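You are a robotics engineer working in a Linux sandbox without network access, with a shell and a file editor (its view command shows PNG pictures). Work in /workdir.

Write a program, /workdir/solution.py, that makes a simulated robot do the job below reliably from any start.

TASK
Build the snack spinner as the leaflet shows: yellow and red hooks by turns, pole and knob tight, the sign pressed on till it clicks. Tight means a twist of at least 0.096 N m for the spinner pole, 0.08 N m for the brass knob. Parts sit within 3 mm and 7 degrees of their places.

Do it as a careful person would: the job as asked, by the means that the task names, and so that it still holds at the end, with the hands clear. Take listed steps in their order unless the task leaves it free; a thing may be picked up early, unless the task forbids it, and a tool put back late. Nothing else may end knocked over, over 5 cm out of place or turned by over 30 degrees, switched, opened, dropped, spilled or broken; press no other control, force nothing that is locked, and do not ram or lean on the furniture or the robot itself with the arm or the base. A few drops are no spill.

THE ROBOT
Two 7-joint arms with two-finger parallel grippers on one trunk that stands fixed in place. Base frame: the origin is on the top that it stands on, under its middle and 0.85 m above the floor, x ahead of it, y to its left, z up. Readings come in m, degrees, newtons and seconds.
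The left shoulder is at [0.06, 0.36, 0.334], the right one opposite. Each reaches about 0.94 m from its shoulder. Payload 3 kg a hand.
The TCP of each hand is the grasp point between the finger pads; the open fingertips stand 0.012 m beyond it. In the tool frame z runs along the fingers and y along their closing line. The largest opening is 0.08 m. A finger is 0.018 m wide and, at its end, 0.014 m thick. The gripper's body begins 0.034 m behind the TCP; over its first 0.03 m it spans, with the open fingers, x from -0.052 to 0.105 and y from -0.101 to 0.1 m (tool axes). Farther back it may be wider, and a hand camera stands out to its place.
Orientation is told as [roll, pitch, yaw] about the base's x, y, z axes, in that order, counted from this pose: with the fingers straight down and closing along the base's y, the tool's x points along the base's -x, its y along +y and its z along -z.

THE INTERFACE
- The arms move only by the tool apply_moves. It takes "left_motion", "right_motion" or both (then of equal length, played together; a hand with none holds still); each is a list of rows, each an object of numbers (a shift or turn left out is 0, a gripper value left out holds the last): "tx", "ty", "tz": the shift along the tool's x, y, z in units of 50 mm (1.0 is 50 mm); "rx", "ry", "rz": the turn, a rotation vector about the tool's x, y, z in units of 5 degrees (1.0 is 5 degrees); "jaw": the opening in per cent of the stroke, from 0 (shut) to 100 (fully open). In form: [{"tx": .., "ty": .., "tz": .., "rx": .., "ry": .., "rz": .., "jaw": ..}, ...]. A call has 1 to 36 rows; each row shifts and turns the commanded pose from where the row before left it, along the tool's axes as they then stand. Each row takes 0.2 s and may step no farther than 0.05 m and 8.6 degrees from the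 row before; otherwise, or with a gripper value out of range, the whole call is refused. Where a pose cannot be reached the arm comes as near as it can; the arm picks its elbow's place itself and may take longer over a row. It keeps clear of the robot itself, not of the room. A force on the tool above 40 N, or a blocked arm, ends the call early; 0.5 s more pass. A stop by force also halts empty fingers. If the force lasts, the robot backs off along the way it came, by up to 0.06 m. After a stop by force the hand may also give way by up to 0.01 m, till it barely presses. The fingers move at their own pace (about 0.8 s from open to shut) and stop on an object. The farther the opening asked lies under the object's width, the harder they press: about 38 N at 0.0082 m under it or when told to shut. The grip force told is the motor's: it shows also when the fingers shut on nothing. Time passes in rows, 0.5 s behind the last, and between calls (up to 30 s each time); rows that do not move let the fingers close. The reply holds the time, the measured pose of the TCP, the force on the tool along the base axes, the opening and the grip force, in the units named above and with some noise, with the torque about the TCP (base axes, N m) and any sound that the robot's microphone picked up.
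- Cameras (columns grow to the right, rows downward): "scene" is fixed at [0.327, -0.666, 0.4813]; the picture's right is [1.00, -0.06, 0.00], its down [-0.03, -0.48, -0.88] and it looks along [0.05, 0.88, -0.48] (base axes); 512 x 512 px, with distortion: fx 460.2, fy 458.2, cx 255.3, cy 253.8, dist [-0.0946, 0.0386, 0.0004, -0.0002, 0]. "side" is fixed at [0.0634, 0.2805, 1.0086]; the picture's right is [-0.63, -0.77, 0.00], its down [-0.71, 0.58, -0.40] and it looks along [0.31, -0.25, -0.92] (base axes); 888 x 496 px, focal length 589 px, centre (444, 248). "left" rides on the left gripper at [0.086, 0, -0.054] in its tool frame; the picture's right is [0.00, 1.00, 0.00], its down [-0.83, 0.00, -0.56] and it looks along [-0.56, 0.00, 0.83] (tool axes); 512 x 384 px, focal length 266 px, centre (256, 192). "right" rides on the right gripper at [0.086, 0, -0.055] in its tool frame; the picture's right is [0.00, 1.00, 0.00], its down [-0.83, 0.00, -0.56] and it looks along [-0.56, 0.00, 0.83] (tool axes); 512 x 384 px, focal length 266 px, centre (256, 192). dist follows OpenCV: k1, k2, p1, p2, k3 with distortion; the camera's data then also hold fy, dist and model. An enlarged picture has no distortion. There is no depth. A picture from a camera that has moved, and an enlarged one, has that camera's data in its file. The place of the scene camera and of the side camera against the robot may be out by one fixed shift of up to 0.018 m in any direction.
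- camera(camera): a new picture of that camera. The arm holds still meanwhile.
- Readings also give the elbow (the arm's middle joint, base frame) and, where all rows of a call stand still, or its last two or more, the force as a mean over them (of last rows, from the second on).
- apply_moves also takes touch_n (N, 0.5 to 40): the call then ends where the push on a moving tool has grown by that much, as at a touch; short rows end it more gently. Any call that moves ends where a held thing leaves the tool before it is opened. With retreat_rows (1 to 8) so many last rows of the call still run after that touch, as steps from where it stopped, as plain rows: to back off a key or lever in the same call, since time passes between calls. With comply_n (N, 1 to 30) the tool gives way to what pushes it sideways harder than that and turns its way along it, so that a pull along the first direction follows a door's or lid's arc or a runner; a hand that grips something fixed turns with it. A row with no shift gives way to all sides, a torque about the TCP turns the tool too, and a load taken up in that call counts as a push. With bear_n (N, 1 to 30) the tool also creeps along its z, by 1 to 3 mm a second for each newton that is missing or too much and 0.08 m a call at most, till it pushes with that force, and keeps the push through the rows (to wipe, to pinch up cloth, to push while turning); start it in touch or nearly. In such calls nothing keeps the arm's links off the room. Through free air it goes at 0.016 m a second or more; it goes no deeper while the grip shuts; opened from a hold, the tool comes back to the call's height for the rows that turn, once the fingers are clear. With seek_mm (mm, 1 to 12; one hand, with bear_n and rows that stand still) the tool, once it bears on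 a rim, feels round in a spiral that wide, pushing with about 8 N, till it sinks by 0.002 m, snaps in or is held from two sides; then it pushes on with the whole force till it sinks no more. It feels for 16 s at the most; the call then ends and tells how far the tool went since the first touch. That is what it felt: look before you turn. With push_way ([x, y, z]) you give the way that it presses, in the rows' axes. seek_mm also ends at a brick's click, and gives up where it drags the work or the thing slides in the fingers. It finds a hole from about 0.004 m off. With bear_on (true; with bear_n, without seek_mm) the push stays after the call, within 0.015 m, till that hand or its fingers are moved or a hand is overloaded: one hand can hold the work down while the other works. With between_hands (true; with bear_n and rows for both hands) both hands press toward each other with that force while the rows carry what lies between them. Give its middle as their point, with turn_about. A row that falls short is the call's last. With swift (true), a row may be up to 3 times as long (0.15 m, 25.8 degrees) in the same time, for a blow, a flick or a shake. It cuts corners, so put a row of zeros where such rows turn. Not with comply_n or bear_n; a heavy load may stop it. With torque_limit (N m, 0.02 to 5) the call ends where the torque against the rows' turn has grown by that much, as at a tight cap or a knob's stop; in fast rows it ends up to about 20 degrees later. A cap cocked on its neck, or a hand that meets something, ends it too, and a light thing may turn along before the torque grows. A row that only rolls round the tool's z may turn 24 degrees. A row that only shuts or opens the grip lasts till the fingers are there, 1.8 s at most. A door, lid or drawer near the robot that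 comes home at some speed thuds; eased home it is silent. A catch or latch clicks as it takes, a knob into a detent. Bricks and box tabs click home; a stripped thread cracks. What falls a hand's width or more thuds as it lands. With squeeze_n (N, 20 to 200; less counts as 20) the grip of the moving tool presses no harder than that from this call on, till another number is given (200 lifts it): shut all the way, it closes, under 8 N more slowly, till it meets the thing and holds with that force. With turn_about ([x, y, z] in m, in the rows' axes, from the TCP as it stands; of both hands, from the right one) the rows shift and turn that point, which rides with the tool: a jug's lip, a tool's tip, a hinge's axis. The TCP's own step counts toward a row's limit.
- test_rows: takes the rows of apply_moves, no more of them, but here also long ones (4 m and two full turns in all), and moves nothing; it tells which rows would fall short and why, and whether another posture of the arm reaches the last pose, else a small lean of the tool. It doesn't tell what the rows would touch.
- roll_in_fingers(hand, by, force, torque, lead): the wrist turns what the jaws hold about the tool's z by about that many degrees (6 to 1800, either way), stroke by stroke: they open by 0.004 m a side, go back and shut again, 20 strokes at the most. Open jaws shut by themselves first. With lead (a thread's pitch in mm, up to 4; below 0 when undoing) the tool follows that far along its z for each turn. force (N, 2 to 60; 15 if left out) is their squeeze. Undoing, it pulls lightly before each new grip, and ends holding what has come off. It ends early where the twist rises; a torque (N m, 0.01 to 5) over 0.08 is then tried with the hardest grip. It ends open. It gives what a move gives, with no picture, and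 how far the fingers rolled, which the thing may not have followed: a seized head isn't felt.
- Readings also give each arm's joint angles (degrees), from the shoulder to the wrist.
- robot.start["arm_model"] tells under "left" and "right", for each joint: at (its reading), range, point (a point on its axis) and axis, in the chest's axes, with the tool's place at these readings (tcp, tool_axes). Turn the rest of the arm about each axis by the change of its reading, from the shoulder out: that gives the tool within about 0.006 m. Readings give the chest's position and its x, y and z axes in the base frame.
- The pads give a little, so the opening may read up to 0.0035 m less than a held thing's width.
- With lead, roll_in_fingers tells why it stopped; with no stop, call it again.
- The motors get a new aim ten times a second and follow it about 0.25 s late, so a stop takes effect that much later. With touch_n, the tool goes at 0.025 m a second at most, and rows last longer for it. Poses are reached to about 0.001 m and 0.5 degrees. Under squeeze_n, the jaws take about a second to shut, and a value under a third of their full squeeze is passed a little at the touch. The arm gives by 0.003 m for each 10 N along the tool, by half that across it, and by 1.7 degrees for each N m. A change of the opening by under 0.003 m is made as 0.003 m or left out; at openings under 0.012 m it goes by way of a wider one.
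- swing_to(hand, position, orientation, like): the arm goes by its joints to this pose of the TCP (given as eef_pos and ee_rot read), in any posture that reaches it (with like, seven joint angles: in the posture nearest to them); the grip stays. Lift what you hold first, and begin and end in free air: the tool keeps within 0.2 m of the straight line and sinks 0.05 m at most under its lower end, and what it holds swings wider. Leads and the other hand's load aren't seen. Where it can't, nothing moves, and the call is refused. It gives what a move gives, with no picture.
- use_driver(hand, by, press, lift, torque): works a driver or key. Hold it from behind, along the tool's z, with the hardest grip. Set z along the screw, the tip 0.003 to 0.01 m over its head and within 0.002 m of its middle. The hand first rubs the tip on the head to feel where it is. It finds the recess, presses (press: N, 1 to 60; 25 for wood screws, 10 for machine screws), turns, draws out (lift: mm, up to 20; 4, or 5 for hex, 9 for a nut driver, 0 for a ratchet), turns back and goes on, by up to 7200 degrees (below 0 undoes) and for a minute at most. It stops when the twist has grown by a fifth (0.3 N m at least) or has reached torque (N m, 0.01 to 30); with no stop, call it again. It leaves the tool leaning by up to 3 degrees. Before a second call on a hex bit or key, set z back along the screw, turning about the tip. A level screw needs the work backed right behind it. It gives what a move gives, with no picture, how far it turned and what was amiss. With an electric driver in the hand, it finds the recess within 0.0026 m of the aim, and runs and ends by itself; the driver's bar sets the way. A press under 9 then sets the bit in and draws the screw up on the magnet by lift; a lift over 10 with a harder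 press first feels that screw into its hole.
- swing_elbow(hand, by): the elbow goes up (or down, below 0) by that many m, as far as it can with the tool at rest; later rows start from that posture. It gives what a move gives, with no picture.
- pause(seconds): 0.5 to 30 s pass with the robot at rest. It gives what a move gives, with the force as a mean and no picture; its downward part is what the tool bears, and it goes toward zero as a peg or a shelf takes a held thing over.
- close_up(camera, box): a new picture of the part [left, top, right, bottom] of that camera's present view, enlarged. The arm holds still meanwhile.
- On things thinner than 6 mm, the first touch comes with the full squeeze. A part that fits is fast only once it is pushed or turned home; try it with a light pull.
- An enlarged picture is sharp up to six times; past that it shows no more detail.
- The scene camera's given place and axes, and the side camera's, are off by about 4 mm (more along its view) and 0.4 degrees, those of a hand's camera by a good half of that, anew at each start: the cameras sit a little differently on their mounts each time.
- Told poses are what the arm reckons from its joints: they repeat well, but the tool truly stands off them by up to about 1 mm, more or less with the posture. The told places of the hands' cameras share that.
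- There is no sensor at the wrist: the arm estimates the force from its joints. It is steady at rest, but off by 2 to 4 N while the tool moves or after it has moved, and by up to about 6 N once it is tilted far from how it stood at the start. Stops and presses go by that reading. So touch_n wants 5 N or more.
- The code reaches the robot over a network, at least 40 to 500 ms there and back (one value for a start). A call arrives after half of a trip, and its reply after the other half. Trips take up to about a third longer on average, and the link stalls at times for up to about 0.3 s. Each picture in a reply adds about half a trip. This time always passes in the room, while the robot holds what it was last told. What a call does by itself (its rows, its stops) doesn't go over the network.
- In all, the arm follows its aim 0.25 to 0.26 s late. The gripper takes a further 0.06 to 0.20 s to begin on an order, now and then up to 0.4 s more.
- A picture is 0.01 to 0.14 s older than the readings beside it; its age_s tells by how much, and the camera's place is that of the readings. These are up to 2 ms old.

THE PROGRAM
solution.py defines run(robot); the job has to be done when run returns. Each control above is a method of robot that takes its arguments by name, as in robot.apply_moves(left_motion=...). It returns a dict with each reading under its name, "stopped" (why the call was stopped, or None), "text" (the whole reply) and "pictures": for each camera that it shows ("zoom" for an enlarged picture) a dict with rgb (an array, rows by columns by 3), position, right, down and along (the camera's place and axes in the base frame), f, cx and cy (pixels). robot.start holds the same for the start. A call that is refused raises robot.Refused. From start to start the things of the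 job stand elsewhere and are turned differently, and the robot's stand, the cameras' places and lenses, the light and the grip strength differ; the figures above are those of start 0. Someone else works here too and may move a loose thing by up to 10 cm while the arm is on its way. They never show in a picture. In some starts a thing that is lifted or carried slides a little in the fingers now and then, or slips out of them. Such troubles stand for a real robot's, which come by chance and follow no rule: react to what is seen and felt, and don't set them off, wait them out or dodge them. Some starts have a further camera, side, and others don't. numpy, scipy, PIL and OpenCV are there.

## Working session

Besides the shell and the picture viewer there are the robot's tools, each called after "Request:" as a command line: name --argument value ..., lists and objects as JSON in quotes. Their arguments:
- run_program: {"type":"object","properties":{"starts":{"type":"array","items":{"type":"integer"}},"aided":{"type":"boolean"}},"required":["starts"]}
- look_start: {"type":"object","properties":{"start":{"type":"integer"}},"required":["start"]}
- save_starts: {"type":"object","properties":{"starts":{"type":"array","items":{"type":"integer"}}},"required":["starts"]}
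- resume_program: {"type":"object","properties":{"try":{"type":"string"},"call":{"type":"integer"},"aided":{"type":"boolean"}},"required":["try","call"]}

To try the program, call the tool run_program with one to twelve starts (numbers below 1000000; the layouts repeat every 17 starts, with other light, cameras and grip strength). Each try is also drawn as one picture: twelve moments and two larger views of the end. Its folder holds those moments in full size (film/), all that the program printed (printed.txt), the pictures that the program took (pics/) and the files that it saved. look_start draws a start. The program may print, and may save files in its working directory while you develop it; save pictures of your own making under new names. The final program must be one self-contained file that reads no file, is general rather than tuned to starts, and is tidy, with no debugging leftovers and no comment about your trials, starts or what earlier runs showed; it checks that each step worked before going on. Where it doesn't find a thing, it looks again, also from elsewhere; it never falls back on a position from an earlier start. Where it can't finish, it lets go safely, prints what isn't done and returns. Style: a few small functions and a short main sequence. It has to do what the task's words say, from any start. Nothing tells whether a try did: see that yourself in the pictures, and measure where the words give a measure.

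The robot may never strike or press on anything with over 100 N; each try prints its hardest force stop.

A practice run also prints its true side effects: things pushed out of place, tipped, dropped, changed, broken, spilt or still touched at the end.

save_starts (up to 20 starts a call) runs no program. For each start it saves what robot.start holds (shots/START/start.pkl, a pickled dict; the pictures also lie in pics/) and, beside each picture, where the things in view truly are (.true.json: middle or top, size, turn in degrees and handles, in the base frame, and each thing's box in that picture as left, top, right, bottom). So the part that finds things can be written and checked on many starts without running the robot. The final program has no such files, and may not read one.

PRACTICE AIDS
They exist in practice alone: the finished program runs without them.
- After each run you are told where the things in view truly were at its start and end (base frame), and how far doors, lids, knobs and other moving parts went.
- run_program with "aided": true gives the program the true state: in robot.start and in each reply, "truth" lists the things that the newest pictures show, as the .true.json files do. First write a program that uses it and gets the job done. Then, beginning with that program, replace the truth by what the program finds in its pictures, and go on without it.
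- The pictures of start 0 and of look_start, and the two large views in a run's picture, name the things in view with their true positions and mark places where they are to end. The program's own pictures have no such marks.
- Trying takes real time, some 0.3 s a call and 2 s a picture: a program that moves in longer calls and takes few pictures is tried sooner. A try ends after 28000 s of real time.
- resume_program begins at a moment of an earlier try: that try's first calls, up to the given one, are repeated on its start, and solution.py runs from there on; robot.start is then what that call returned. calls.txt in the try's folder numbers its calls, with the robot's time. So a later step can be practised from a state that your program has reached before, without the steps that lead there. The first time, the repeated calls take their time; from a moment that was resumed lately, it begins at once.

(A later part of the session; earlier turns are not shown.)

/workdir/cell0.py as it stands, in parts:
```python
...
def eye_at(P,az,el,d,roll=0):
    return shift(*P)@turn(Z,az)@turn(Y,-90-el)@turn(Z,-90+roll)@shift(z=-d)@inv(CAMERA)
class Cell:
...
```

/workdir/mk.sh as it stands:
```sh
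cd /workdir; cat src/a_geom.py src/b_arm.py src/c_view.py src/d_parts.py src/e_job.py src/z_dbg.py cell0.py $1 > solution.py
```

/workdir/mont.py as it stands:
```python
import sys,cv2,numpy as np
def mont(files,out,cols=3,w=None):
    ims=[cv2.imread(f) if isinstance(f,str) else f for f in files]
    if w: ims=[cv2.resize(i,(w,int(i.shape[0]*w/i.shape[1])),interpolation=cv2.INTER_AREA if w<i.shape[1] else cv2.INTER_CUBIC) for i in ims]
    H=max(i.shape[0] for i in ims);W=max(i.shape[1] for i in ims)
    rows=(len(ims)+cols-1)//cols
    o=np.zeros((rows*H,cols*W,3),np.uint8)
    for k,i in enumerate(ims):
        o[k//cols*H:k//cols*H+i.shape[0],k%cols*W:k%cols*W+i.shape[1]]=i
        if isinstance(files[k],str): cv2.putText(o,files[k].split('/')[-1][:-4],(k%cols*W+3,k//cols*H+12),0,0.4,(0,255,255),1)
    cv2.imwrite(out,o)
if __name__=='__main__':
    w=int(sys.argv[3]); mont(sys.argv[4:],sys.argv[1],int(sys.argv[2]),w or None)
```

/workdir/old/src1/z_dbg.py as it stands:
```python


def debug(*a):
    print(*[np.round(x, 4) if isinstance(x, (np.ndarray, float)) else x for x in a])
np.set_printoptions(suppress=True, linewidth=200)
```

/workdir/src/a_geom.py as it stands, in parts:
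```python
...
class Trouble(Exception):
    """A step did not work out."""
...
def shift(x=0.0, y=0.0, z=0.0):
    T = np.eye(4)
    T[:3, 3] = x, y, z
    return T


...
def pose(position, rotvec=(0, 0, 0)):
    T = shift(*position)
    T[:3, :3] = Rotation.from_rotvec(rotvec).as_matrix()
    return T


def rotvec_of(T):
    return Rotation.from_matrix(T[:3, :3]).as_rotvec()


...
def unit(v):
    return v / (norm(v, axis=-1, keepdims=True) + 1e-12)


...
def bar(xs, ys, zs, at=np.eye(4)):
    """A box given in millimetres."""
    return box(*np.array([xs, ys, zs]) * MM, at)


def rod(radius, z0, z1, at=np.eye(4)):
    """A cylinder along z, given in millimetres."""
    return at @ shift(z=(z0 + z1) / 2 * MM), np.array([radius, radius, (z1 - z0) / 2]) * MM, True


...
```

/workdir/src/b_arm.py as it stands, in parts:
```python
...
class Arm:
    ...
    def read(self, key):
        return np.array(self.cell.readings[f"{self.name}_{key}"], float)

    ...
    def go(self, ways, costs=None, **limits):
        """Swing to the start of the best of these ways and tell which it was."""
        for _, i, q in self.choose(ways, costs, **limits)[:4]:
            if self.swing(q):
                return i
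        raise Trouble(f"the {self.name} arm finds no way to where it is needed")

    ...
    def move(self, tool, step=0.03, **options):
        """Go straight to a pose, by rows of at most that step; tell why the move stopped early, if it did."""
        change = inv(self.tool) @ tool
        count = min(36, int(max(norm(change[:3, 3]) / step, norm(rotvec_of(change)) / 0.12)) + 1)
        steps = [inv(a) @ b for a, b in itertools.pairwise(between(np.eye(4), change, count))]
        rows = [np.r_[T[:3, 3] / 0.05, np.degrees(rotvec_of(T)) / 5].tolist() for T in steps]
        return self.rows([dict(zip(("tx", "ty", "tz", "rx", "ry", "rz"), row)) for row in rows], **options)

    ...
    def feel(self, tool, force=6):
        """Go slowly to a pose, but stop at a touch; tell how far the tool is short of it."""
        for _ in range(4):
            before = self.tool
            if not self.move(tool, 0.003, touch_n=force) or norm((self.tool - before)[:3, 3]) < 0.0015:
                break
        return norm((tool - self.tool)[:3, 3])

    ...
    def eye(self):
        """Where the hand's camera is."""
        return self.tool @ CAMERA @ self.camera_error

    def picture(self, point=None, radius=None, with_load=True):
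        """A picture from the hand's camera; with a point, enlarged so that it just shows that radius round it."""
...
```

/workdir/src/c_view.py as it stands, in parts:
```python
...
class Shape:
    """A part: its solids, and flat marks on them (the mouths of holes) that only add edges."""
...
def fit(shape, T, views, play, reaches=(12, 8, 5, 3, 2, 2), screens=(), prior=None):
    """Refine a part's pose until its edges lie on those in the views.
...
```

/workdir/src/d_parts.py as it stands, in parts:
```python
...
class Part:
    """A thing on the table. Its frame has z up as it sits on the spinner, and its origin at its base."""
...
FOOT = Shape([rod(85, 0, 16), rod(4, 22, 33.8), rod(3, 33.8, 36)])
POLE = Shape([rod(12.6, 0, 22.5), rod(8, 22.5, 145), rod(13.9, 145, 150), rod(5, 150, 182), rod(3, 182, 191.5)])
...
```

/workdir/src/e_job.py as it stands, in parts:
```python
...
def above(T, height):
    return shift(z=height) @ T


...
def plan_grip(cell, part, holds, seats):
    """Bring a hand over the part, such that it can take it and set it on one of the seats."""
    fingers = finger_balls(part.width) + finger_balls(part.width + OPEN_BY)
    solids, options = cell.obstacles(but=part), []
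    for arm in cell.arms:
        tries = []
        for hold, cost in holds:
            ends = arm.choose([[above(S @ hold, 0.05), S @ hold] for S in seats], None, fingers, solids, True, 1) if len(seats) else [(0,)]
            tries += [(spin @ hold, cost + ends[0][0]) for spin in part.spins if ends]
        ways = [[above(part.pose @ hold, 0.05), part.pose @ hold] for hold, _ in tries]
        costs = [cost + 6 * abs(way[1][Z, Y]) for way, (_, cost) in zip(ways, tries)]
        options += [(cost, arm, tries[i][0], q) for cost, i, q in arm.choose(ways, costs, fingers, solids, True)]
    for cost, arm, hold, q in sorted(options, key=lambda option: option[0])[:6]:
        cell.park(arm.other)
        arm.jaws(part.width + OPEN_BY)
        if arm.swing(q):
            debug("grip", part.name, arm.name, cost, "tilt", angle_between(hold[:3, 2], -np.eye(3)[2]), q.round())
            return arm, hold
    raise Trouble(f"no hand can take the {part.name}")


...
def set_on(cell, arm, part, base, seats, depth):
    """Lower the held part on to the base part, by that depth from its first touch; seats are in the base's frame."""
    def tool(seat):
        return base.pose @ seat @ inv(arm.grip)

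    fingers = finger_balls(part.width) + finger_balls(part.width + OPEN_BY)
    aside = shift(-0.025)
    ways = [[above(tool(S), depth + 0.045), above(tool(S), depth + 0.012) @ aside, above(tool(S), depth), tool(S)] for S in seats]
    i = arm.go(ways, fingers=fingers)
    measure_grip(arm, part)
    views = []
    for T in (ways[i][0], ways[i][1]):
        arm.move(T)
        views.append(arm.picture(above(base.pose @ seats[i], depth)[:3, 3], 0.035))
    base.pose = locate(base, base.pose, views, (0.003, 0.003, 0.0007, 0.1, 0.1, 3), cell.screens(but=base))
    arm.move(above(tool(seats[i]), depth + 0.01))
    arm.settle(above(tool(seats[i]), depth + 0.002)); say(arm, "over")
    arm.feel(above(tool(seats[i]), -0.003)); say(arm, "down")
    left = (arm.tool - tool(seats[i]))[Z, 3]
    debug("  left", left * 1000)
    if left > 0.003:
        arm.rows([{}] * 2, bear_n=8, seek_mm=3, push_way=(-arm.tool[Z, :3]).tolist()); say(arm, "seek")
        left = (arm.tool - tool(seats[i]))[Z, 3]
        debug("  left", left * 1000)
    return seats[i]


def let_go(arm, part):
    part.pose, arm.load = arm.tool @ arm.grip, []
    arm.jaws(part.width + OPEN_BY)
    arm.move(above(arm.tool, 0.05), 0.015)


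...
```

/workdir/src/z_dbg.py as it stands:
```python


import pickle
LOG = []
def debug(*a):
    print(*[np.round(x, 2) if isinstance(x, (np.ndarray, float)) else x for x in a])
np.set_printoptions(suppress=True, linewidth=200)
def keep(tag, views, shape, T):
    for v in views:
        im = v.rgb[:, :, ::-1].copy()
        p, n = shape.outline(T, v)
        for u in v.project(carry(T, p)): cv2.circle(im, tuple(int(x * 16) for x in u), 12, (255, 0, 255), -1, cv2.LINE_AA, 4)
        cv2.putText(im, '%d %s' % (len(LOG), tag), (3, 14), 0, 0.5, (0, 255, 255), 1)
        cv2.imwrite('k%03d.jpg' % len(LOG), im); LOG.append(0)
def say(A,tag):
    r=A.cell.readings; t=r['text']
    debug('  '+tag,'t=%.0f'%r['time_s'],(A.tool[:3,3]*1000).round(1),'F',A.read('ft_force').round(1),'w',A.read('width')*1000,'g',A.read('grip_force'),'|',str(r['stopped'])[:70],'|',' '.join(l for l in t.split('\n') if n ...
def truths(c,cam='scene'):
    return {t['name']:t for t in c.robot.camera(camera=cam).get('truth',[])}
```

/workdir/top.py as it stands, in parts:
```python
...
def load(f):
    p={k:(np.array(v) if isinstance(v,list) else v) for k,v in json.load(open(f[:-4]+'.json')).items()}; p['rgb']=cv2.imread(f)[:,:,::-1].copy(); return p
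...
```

View /tmp/m.png

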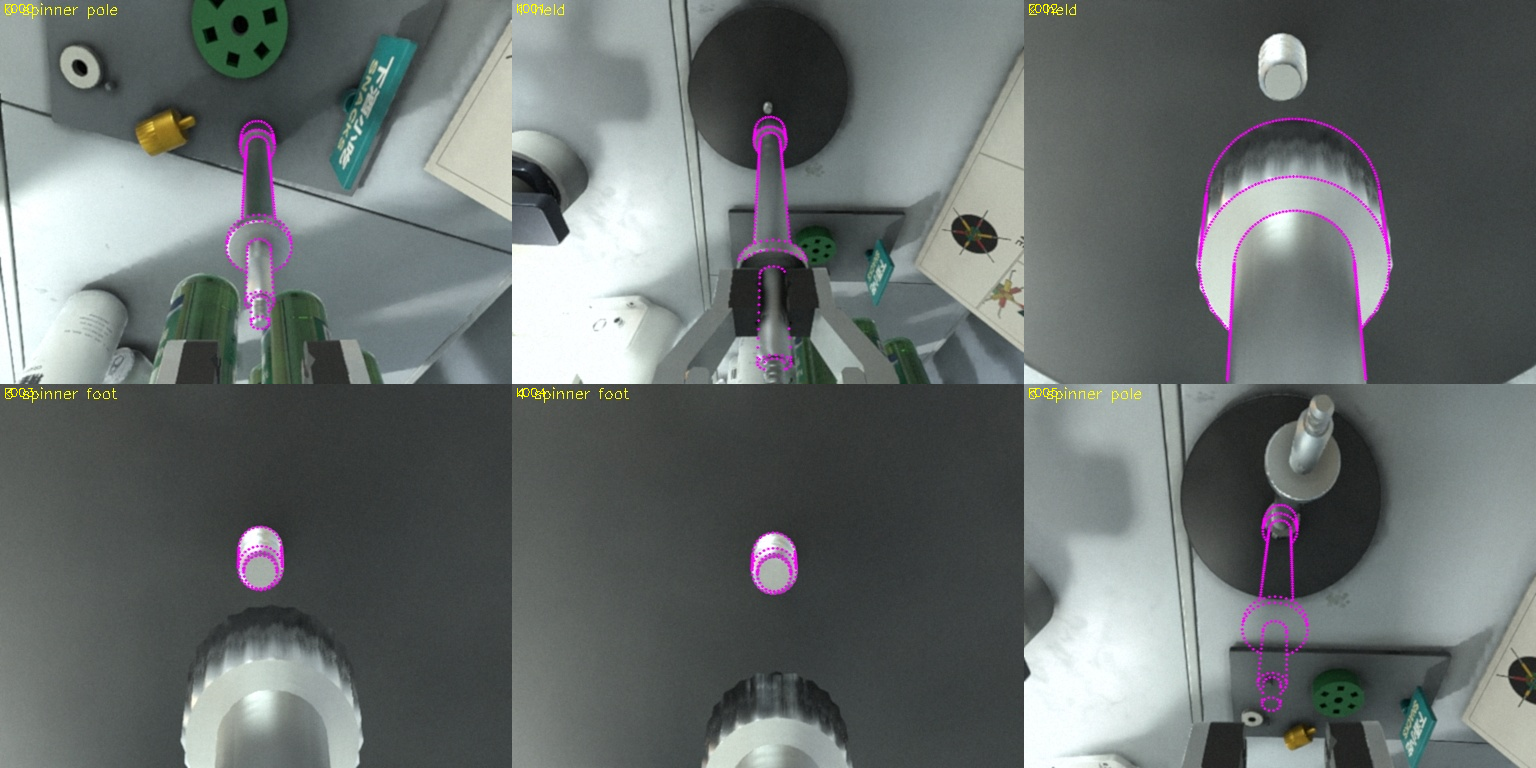

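```bash
cd /workdir && sed -n 18,40p runs/020_start3/calls.txt | tr '\n' ';'; python3 - <<'E'
import json,numpy as np
for n in ('026','027','029','031'):
    print(json.load(open(f'runs/020_start3/pics/{n}_zoom.json')))
E
cat > e5.py <<'E'
def run(robot):
    c=Cell(robot); R,L=c.arms
    R.camera_error=pose([0.00178,-0.0005,-0.0045],np.radians([0.02,0.07,0.09]))
    foot=Part('spinner foot',FOOT,[]); foot.pose=shift(0.274,0.1035); pole=Part('pole',POLE,[]); pole.pose=shift(0.274,0.1035,0.0385)
    x=Part('x',Shape([bar((150,500),(-250,0),(0,50)),rod(50,0,80,shift(0.447,-0.116))]),[]); x.pose=np.eye(4)
    c.parts=[foot,pole,x]
    print(L.read('eef_pos'),L.read('ee_rot'))
    P=[0.274,0.1035,0.04]
    for azs in ((-90,-80,-100),(180,170,-170,0,10,-10)):
        R.go([[eye_at(P,az,el,d,r)] for az in azs for el in (15,25) for d in (0.16,0.2) for r in (0,90,-90,180)])
        v=R.picture(P,0.025)
        a,q1=fit(FOOT,foot.pose,[v],(3e-3,3e-3,1e-5,0,0,0),(30,20,12,8,5,3,2),pole.solids); b,q2=fit(POLE,pole.pose,[v],(3e-3,3e-3,1e-3,1,1,0),(30,20,12,8,5,3,2))
        keep('a',[v],FOOT,a); keep('b',[v],POLE,b)
        d=(b-a)[:3,3]; side=unit(np.cross(v.eye[:3,2],[0,0,1])); debug(q1,q2,a[:3,3]*1000,b[:3,3]*1000,'side',side,d@side*1000,np.degrees(rotvec_of(b)))
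E
sh mk.sh e5.py
```

```text
18 22.2 s apply_moves;19 23.2 s apply_moves;20 24.9 s swing_to;21 26.5 s swing_to;22 26.6 s close_up;23 26.9 s close_up;24 27.9 s apply_moves;25 28.1 s close_up;26 29.2 s apply_moves;27 29.4 s close_up;28 31.0 s apply_moves;29 31.9 s apply_moves;30 32.7 s apply_moves;31 33.6 s apply_moves;32 34.4 s apply_moves;33 35.6 s apply_moves;34 36.8 s apply_moves;35 53.9 s apply_moves;36 55.4 s apply_moves;37 56.8 s apply_moves;38 57.8 s apply_moves;39 58.6 s swing_to;40 58.8 s close_up;{'position': [0.2669, 0.1906, 0.2995], 'right': [0.9977, 0.0678, 0.0022], 'down': [0.0547, -0.8234, 0.5649], 'along': [0.0402, -0.5635, -0.8252], 'f': 270.3, 'cx': 256.0, 'cy': 191.0, 'age_s': 0.1}
{'position': [0.267, 0.1904, 0.2996], 'right': [0.9977, 0.0677, 0.0025], 'down': [0.0545, -0.8234, 0.5649], 'along': [0.0404, -0.5635, -0.8252], 'f': 1596.2, 'cx': 259.0, 'cy': 558.0, 'age_s': 0.097}
{'position': [0.2671, 0.1904, 0.2992], 'right': [0.9978, 0.0672, 0.0026], 'down': [0.054, -0.8234, 0.5649], 'along': [0.0402, -0.5635, -0.8252], 'f': 1480.6, 'cx': 261.6, 'cy': 628.9, 'age_s': 0.106}
{'position': [0.2686, 0.1648, 0.2671], 'right': [0.9978, 0.067, -0.0017], 'down': [0.0566, -0.8295, 0.5556], 'along': [0.0358, -0.5544, -0.8314], 'f': 1261.2, 'cx': 256.0, 'cy': 635.3, 'age_s': 0.099}
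```

Request:
resume_program --try "runs/020_start3" --call 32

```text
start 3: the program ran to its end; ended at 46 s after 8 calls; force stops 0; side effects: spinner pole is still touched; picture: runs/021_start3/film.png
truly, at the start (base frame, m): spinner foot middle [0.274, 0.104, 0.018], turned -131.0 degrees; bearing ring middle [0.259, -0.153, 0.014], turned 135.0 degrees; spinner hub middle [0.356, -0.095, 0.021], turned -87.0 degrees; yellow hook middle [0.245, 0.354, 0.023], turned -90.0 degrees; yellow hook middle [0.285, 0.354, 0.023], turned -90.0 degrees; red hook middle [0.325, 0.354, 0.023], turned -90.0 degrees; red hook middle [0.365, 0.354, 0.023], turned -90.0 degrees; yellow hook middle [0.405, 0.354, 0.023], turned -90.0 degrees; red hook middle [0.445, 0.354, 0.023], turned -90.0 degrees; spinner pole middle [0.389, -0.163, 0.106], turned -87.0 degrees; brass knob middle [0.325, -0.174, 0.023], turned 39.0 degrees; snack sign middle [0.447, -0.116, 0.042], turned -87.0 degrees; spinner leaflet middle [0.62, 0.066, 0.133], turned -88.0 degrees; right curtain middle [0.176, 0.723, 0.359], slid to 0.6446 (shut 0.0, open 0.806); hook board middle [0.345, 0.35, 0.011], turned -90.0 degrees; bean packet middle [0.18, 0.59, 0.06], turned -90.0 degrees
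truly, at the end (base frame, m): spinner foot middle [0.274, 0.104, 0.018], turned -131.0 degrees; bearing ring middle [0.259, -0.153, 0.014], turned 135.0 degrees; spinner hub middle [0.356, -0.095, 0.021], turned -87.0 degrees; yellow hook middle [0.245, 0.354, 0.023], turned -90.0 degrees; yellow hook middle [0.285, 0.354, 0.023], turned -90.0 degrees; red hook middle [0.325, 0.354, 0.023], turned -90.0 degrees; red hook middle [0.365, 0.354, 0.023], turned -90.0 degrees; yellow hook middle [0.405, 0.354, 0.023], turned -90.0 degrees; red hook middle [0.445, 0.354, 0.023], turned -90.0 degrees; spinner pole middle [0.273, 0.105, 0.134], turned -101.0 degrees; brass knob middle [0.324, -0.172, 0.023], turned 121.0 degrees; snack sign middle [0.447, -0.116, 0.042], turned -87.0 degrees; pole board middle [0.357, -0.12, 0.011], turned -87.0 degrees; spinner leaflet middle [0.62, 0.066, 0.133], turned -88.0 degrees; hook board middle [0.345, 0.35, 0.011], turned -90.0 degrees; beer bottle middle [0.392, -0.351, 0.137], turned -76.0 degrees
truly, parts that move: right curtain slides from 0 (shut) to 806 (open) mm: 644.6 at the start, 644.6 to 644.6 on the way, 644.6 at the end; ring pull turns from 0 (shut) to 85 (open) degrees: -0 at the start, -0 to -0 on the way, -0 at the end
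[0.2724 0.1068 0.2024] [  0.3   0.4 -86.1]
0.42 0.6 [274.56 104.12   0.  ] [274.95 108.25  36.78] side [ 1. -0.  0.] 0.38 [-0.06 -0.28 -0.  ]
0.38 0.65 [274.26 103.68  -0.  ] [270.5  106.1   36.97] side [ 0.17  0.98 -0.  ] 1.74 [-0.3  -0.51  0.  ]
```

```bash
cd /workdir && python3 - <<'E'
s=open('src/e_job.py').read()
a=s.index("    arm.move(above(tool(seats[i]), depth + 0.01))"); b=s.index("def let_go")
s=s[:a]+'''    arm.move(above(tool(seats[i]), depth + 0.012))
    arm.move(above(tool(seats[i]), depth + 0.008))
    for x, y in FEEL_ROUND:
        if lower(arm, shift(x, y) @ base.pose @ seats[i], depth):
            return seats[i]
        arm.move(above(arm.tool, 0.004))
    raise Trouble(f"the {part.name} does not go on to the {base.name}")


FEEL_ROUND = [(0, 0)] + [(r * np.cos(a), r * np.sin(a)) for r, n in ((0.001, 4), (0.002, 8)) for a in np.arange(n) * 2 * np.pi / n]


def lower(arm, seat, depth):
    """Steer the held part's base down on to the seat; tell whether it got there."""
    def error():
        return (seat - arm.tool @ arm.grip)[:3, 3]

    log = []
    for _ in range(14):
        x, y, z = error(); log.append(error() * 1000)
        if -z < depth - 0.003:
            break
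        if arm.move(shift(0.8 * x, 0.8 * y, -0.0015) @ arm.tool, touch_n=6) and error()[Z] - z < 0.0005:
            break
    debug("   ", " ".join("%.1f,%.1f,%.1f" % tuple(e) for e in log))
    if -error()[Z] < depth - 0.002:
        arm.feel(shift(0, 0, error()[Z] - 0.004) @ arm.tool)
    say(arm, "down"); debug("  left", error() * 1000)
    return -error()[Z] < 0.003


'''+s[b:]
s=s.replace("options += [(cost, arm,","options += [(cost + 0.5 * (arm.name == \"left\"), arm,")
open('src/e_job.py','w').write(s)
E
sh mk.sh e4.py
```

```text
(no output)
```

Request:
run_program --starts '[3]' --aided true

```text
start 3: the program crashed; ended at 245 s after 212 calls; force stops 0; side effects: spinner ring is still touched; picture: runs/022_start3/film.png
truly, at the start (base frame, m): spinner foot middle [0.274, 0.104, 0.018], turned -131.0 degrees; bearing ring middle [0.259, -0.153, 0.014], turned 135.0 degrees; spinner hub middle [0.356, -0.095, 0.021], turned -87.0 degrees; yellow hook middle [0.245, 0.354, 0.023], turned -90.0 degrees; yellow hook middle [0.285, 0.354, 0.023], turned -90.0 degrees; red hook middle [0.325, 0.354, 0.023], turned -90.0 degrees; red hook middle [0.365, 0.354, 0.023], turned -90.0 degrees; yellow hook middle [0.405, 0.354, 0.023], turned -90.0 degrees; red hook middle [0.445, 0.354, 0.023], turned -90.0 degrees; spinner pole middle [0.389, -0.163, 0.106], turned -87.0 degrees; brass knob middle [0.325, -0.174, 0.023], turned 39.0 degrees; snack sign middle [0.447, -0.116, 0.042], turned -87.0 degrees; spinner leaflet middle [0.62, 0.066, 0.133], turned -88.0 degrees; right curtain middle [0.176, 0.723, 0.359], slid to 0.6446 (shut 0.0, open 0.806); hook board middle [0.345, 0.35, 0.011], turned -90.0 degrees; bean packet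 middle [0.18, 0.59, 0.06], turned -90.0 degrees
truly, at the end (base frame, m): spinner foot middle [0.274, 0.104, 0.018], turned -131.0 degrees; bearing ring middle [0.274, 0.103, 0.201], turned -140.0 degrees; spinner hub middle [0.356, -0.095, 0.021], turned -87.0 degrees; yellow hook middle [0.245, 0.354, 0.023], turned -90.0 degrees; yellow hook middle [0.285, 0.354, 0.023], turned -90.0 degrees; red hook middle [0.325, 0.354, 0.023], turned -90.0 degrees; red hook middle [0.365, 0.354, 0.023], turned -90.0 degrees; yellow hook middle [0.405, 0.354, 0.023], turned -90.0 degrees; red hook middle [0.445, 0.354, 0.023], turned -90.0 degrees; spinner pole middle [0.274, 0.104, 0.118], turned -127.0 degrees; brass knob middle [0.325, -0.174, 0.023], turned 33.0 degrees; snack sign middle [0.447, -0.116, 0.042], turned -87.0 degrees; crown cap middle [0.392, -0.351, 0.273], turned -76.0 degrees; crown cap middle [0.49, -0.343, 0.273], turned -52.0 degrees; pole board middle [0.357, -0.12, 0.011], turned -87.0 degrees; crown cap middle [0.421, -0.485, 0.273], turned -98.0 degrees
truly, parts that move: right curtain slides from 0 (shut) to 806 (open) mm: 644.6 at the start, 644.6 to 644.6 on the way, 644.6 at the end; ring pull turns from 0 (shut) to 85 (open) degrees: -0 at the start, -0 to -0 on the way, -0 at the end
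 row 2 (left hand): the force on the tool changed by as much | 
  left [ -1.41   0.87 -23.99]
    -0.2,-0.0,-28.1
  down t=217 [272.3  98.6 211.1] F [-1.7  3.4  1. ] w 23.9 g 28.8 | stopped in row 2 (left hand): the force on the tool changed by as much | 
  left [ -0.31  -0.23 -23.59]
    1.7,1.1,-28.2
  down t=220 [272.3  98.4 210.7] F [-3.2  1.7  1.1] w 23.9 g 29.0 | stopped in row 2 (left hand): the force on the tool changed by as much | 
  left [  1.69   0.97 -23.19]
    1.3,2.4,-27.6
  down t=224 [272.3  98.3 210.9] F [-2.1  2.6  0.3] w 23.9 g 29.4 | stopped in row 2 (left hand): the force on the tool changed by as much | 
  left [  1.11   2.49 -23.39]
    -0.0,2.8,-26.9
  down t=227 [272.   98.3 210.5] F [-1.3  1.3  1.3] w 23.9 g 28.9 | stopped in row 2 (left hand): the force on the tool changed by as much | 
  left [ -0.01   3.07 -22.99]
    -1.7,2.3,-27.2
  down t=230 [272.3  98.2 210.5] F [-2.3  1.8  1.2] w 23.9 g 29.2 | stopped in row 2 (left hand): the force on the tool changed by as much | 
  left [ -1.72   2.59 -22.99]
    -2.2,1.0,-26.8
  down t=234 [272.3  98.2 210.1] F [-1.3  2.8  1.4] w 23.9 g 29.1 | stopped in row 2 (left hand): the force on the tool changed by as much | 
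  left [ -2.31   1.17 -22.59]
    -1.6,-0.7,-26.7
  down t=237 [272.5  98.5 209.7] F [-1.9  2.7 -0.6] w 23.9 g 29.3 | stopped in row 2 (left hand): the force on the tool changed by as much | 
  left [ -1.93  -0.54 -22.19]
    -0.3,-1.3,-27.1
  down t=240 [272.4  98.6 209.2] F [-2.5  2.5  0.5] w 23.9 g 28.8 | stopped in row 2 (left hand): the force on the tool changed by as much | 
  left [ -0.41  -1.23 -21.69]
    0.9,-0.6,-26.2
  down t=244 [272.4  98.6 208.8] F [-1.5  2.6  0.4] w 23.9 g 29.2 | stopped in row 2 (left hand): the force on the tool changed by as much | 
  left [  1.    -0.64 -21.29]
Traceback (most recent call last):
  File "solution.py", line 847, in run
    mount(ring,pole,0.150,0.042)
    ~~~~~^^^^^^^^^^^^^^^^^^^^^^^
  File "solution.py", line 844, in mount
    set_on(c,A,part,base,seats,depth); let_go(A,part); return A
    ~~~~~~^^^^^^^^^^^^^^^^^^^^^^^^^^^
  File "solution.py", line 726, in set_on
    raise Trouble(f"the {part.name} does not go on to the {base.name}")
<run_path>.Trouble: the bearing ring does not go on to the spinner pole
```

```bash
cd /workdir; head -34 runs/022_start3/printed.txt | cut -c1-260; python3 mont.py /tmp/m.png 3 0 $(find runs/022_start3 -name 'k*.jpg' | sort | tail -6)
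```

```text
cal left 0.89 [-0.67  0.89 -0.86] [ 0.02 -0.01  0.01]
cal right 0.79 [ 1.74 -0.45 -4.4 ] [0.02 0.07 0.09]
grip spinner pole right 1.03 tilt 0.0 [ 28. -19.   3. 156.   1.  42.  87.]
  locate spinner pole 0.74 [ 389.18 -163.57    9.86] [ 0.58  0.15 -0.14] [-0. -0. -0.]
  shut t=17 [ 389.1 -164.1  174.7] F [ 0.5  1.5 -1. ] w 9.9 g 29.5 | None | 
refused right [ -23.    9.   89.  132.  -12.   49. -185.] it found no way there; nothing moved
  held spinner pole 0.69 [-1.21  0.12  0.54] [-0.2  0.3  0. ]
  locate spinner foot 0.8 [273.87 103.74  -0.  ] [ 0.28  0.07 -0.  ] [ 0. -0.  0.]
    0.6,0.7,-17.3 0.7,-0.5,-15.8 -0.5,0.2,-14.3 -0.4,-0.0,-12.9 0.7,-0.2,-11.6 -0.3,-0.0,-10.0 -0.4,0.2,-8.6 0.2,0.6,-7.0 0.1,0.1,-5.5
  down t=45 [273.9 103.8 190.5] F [-0.4 -1.1 -6.4] w 9.9 g 28.5 | stopped in row 2 (right hand): the force on the tool changed by as muc | 
  left [0.53 1.05 1.53]
grip spinner pole right 0.53 tilt 0.0 [-21.   7.  86. 133.  -9.  47. -97.]
  locate spinner pole 0.75 [273.58 103.89  25.11] [-1.06 -0.61  0.15] [ 0.2  0.2 -0. ]
220.0 -140.0
  stroke 0 -0.02 [273.5 104.1 189.7] [  8.  11.  57. 134. -15.  40. -33.] [('spinner pole', 107.0, 0.122), ('spinner foot', -131.0, 0.018), ('spinner pole', 107.0, 0.122)] None
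  stroke 1 0.01 [273.8 103.9 188.5] [  9.  11.  56. 134. -14.  40. -33.] [('spinner pole', -13.0, 0.121), ('spinner foot', -131.0, 0.018), ('spinner pole', -13.0, 0.121)] None
  stroke 2 0.03 [273.7 103.8 188.2] [  9.  11.  56. 134. -14.  40. -33.] [('spinner pole', -133.0, 0.121), ('spinner foot', -131.0, 0.018), ('spinner pole', -133.0, 0.121)] None
  stroke 3 0.02 [273.6 103.9 188.3] [ 10.  10.  55. 134. -14.  40. -34.] [('spinner pole', 107.0, 0.12), ('spinner foot', -131.0, 0.018), ('spinner pole', 107.0, 0.12)] None
  stroke 4 -0.01 [273.4 104.  187.3] [ 11.  11.  54. 134. -14.  40. -34.] [('spinner pole', -13.0, 0.12), ('spinner foot', -131.0, 0.018), ('spinner pole', -13.0, 0.12)] None
  stroke 5 -0.03 [273.4 102.8 187. ] [ 11.  10.  54. 134. -13.  40. -34.] [('spinner pole', -133.0, 0.119), ('spinner foot', -131.0, 0.018), ('spinner pole', -133.0, 0.119)] None
  stroke 6 0.03 [273.8 103.7 186.4] [ 11.  10.  54. 134. -13.  40. -34.] [('spinner pole', 107.0, 0.119), ('spinner foot', -131.0, 0.018), ('spinner pole', 107.0, 0.119)] None
  stroke 7 0.01 [273.2 103.5 185.7] [ 12.  10.  53. 135. -13.  40. -34.] [('spinner pole', -13.0, 0.119), ('spinner foot', -131.0, 0.018), ('spinner pole', -13.0, 0.119)] None
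  stroke 8 0.15 [273.6 103.8 184.5] [ 13.  11.  52. 134. -13.  40. -34.] [('spinner pole', -127.0, 0.118), ('spinner foot', -131.0, 0.018), ('spinner pole', -127.0, 0.118)] None
grip bearing ring left 5.32 tilt 30.0 [ 48.  29.  26. 125. -72.  43. -49.]
  locate bearing ring 0.83 [ 258.29 -151.93   10.47] [ 1.26 -0.25  0.47] [-0.1  0.2  0. ]
  shut t=182 [ 255.6 -151.7   27.1] F [-0.5  2.1  0.7] w 24.3 g 28.4 | None | 
  held bearing ring 0.52 [3.38 0.14 1.64] [ -0.1 -14.3  -0.2]
  locate spinner pole 0.71 [273.14 105.17  22.33] [-0.67 -1.18  0.33] [-0.2 -0.   0. ]
    0.7,0.2,-49.4 0.3,-0.0,-48.4 -0.1,0.3,-46.9 -0.3,-0.6,-45.2 -0.2,-0.1,-43.6 -0.3,-0.1,-42.1 -0.4,0.1,-40.9 0.7,-0.2,-39.3 0.1,0.3,-37.6
  down t=204 [272.3  98.4 211.9] F [-1.1  1.6  1.4] w 23.9 g 28.6 | stopped in row 2 (left hand): the force on the tool changed by as much | 
  left [ -0.27   1.07 -24.35]
    1.0,1.0,-28.5
  down t=207 [272.1  98.4 211.6] F [-2.8  0.9 -0.1] w 23.9 g 28.8 | stopped in row 2 (left hand): the force on the tool changed by as much | 
  left [  0.93   1.07 -24.05]
```

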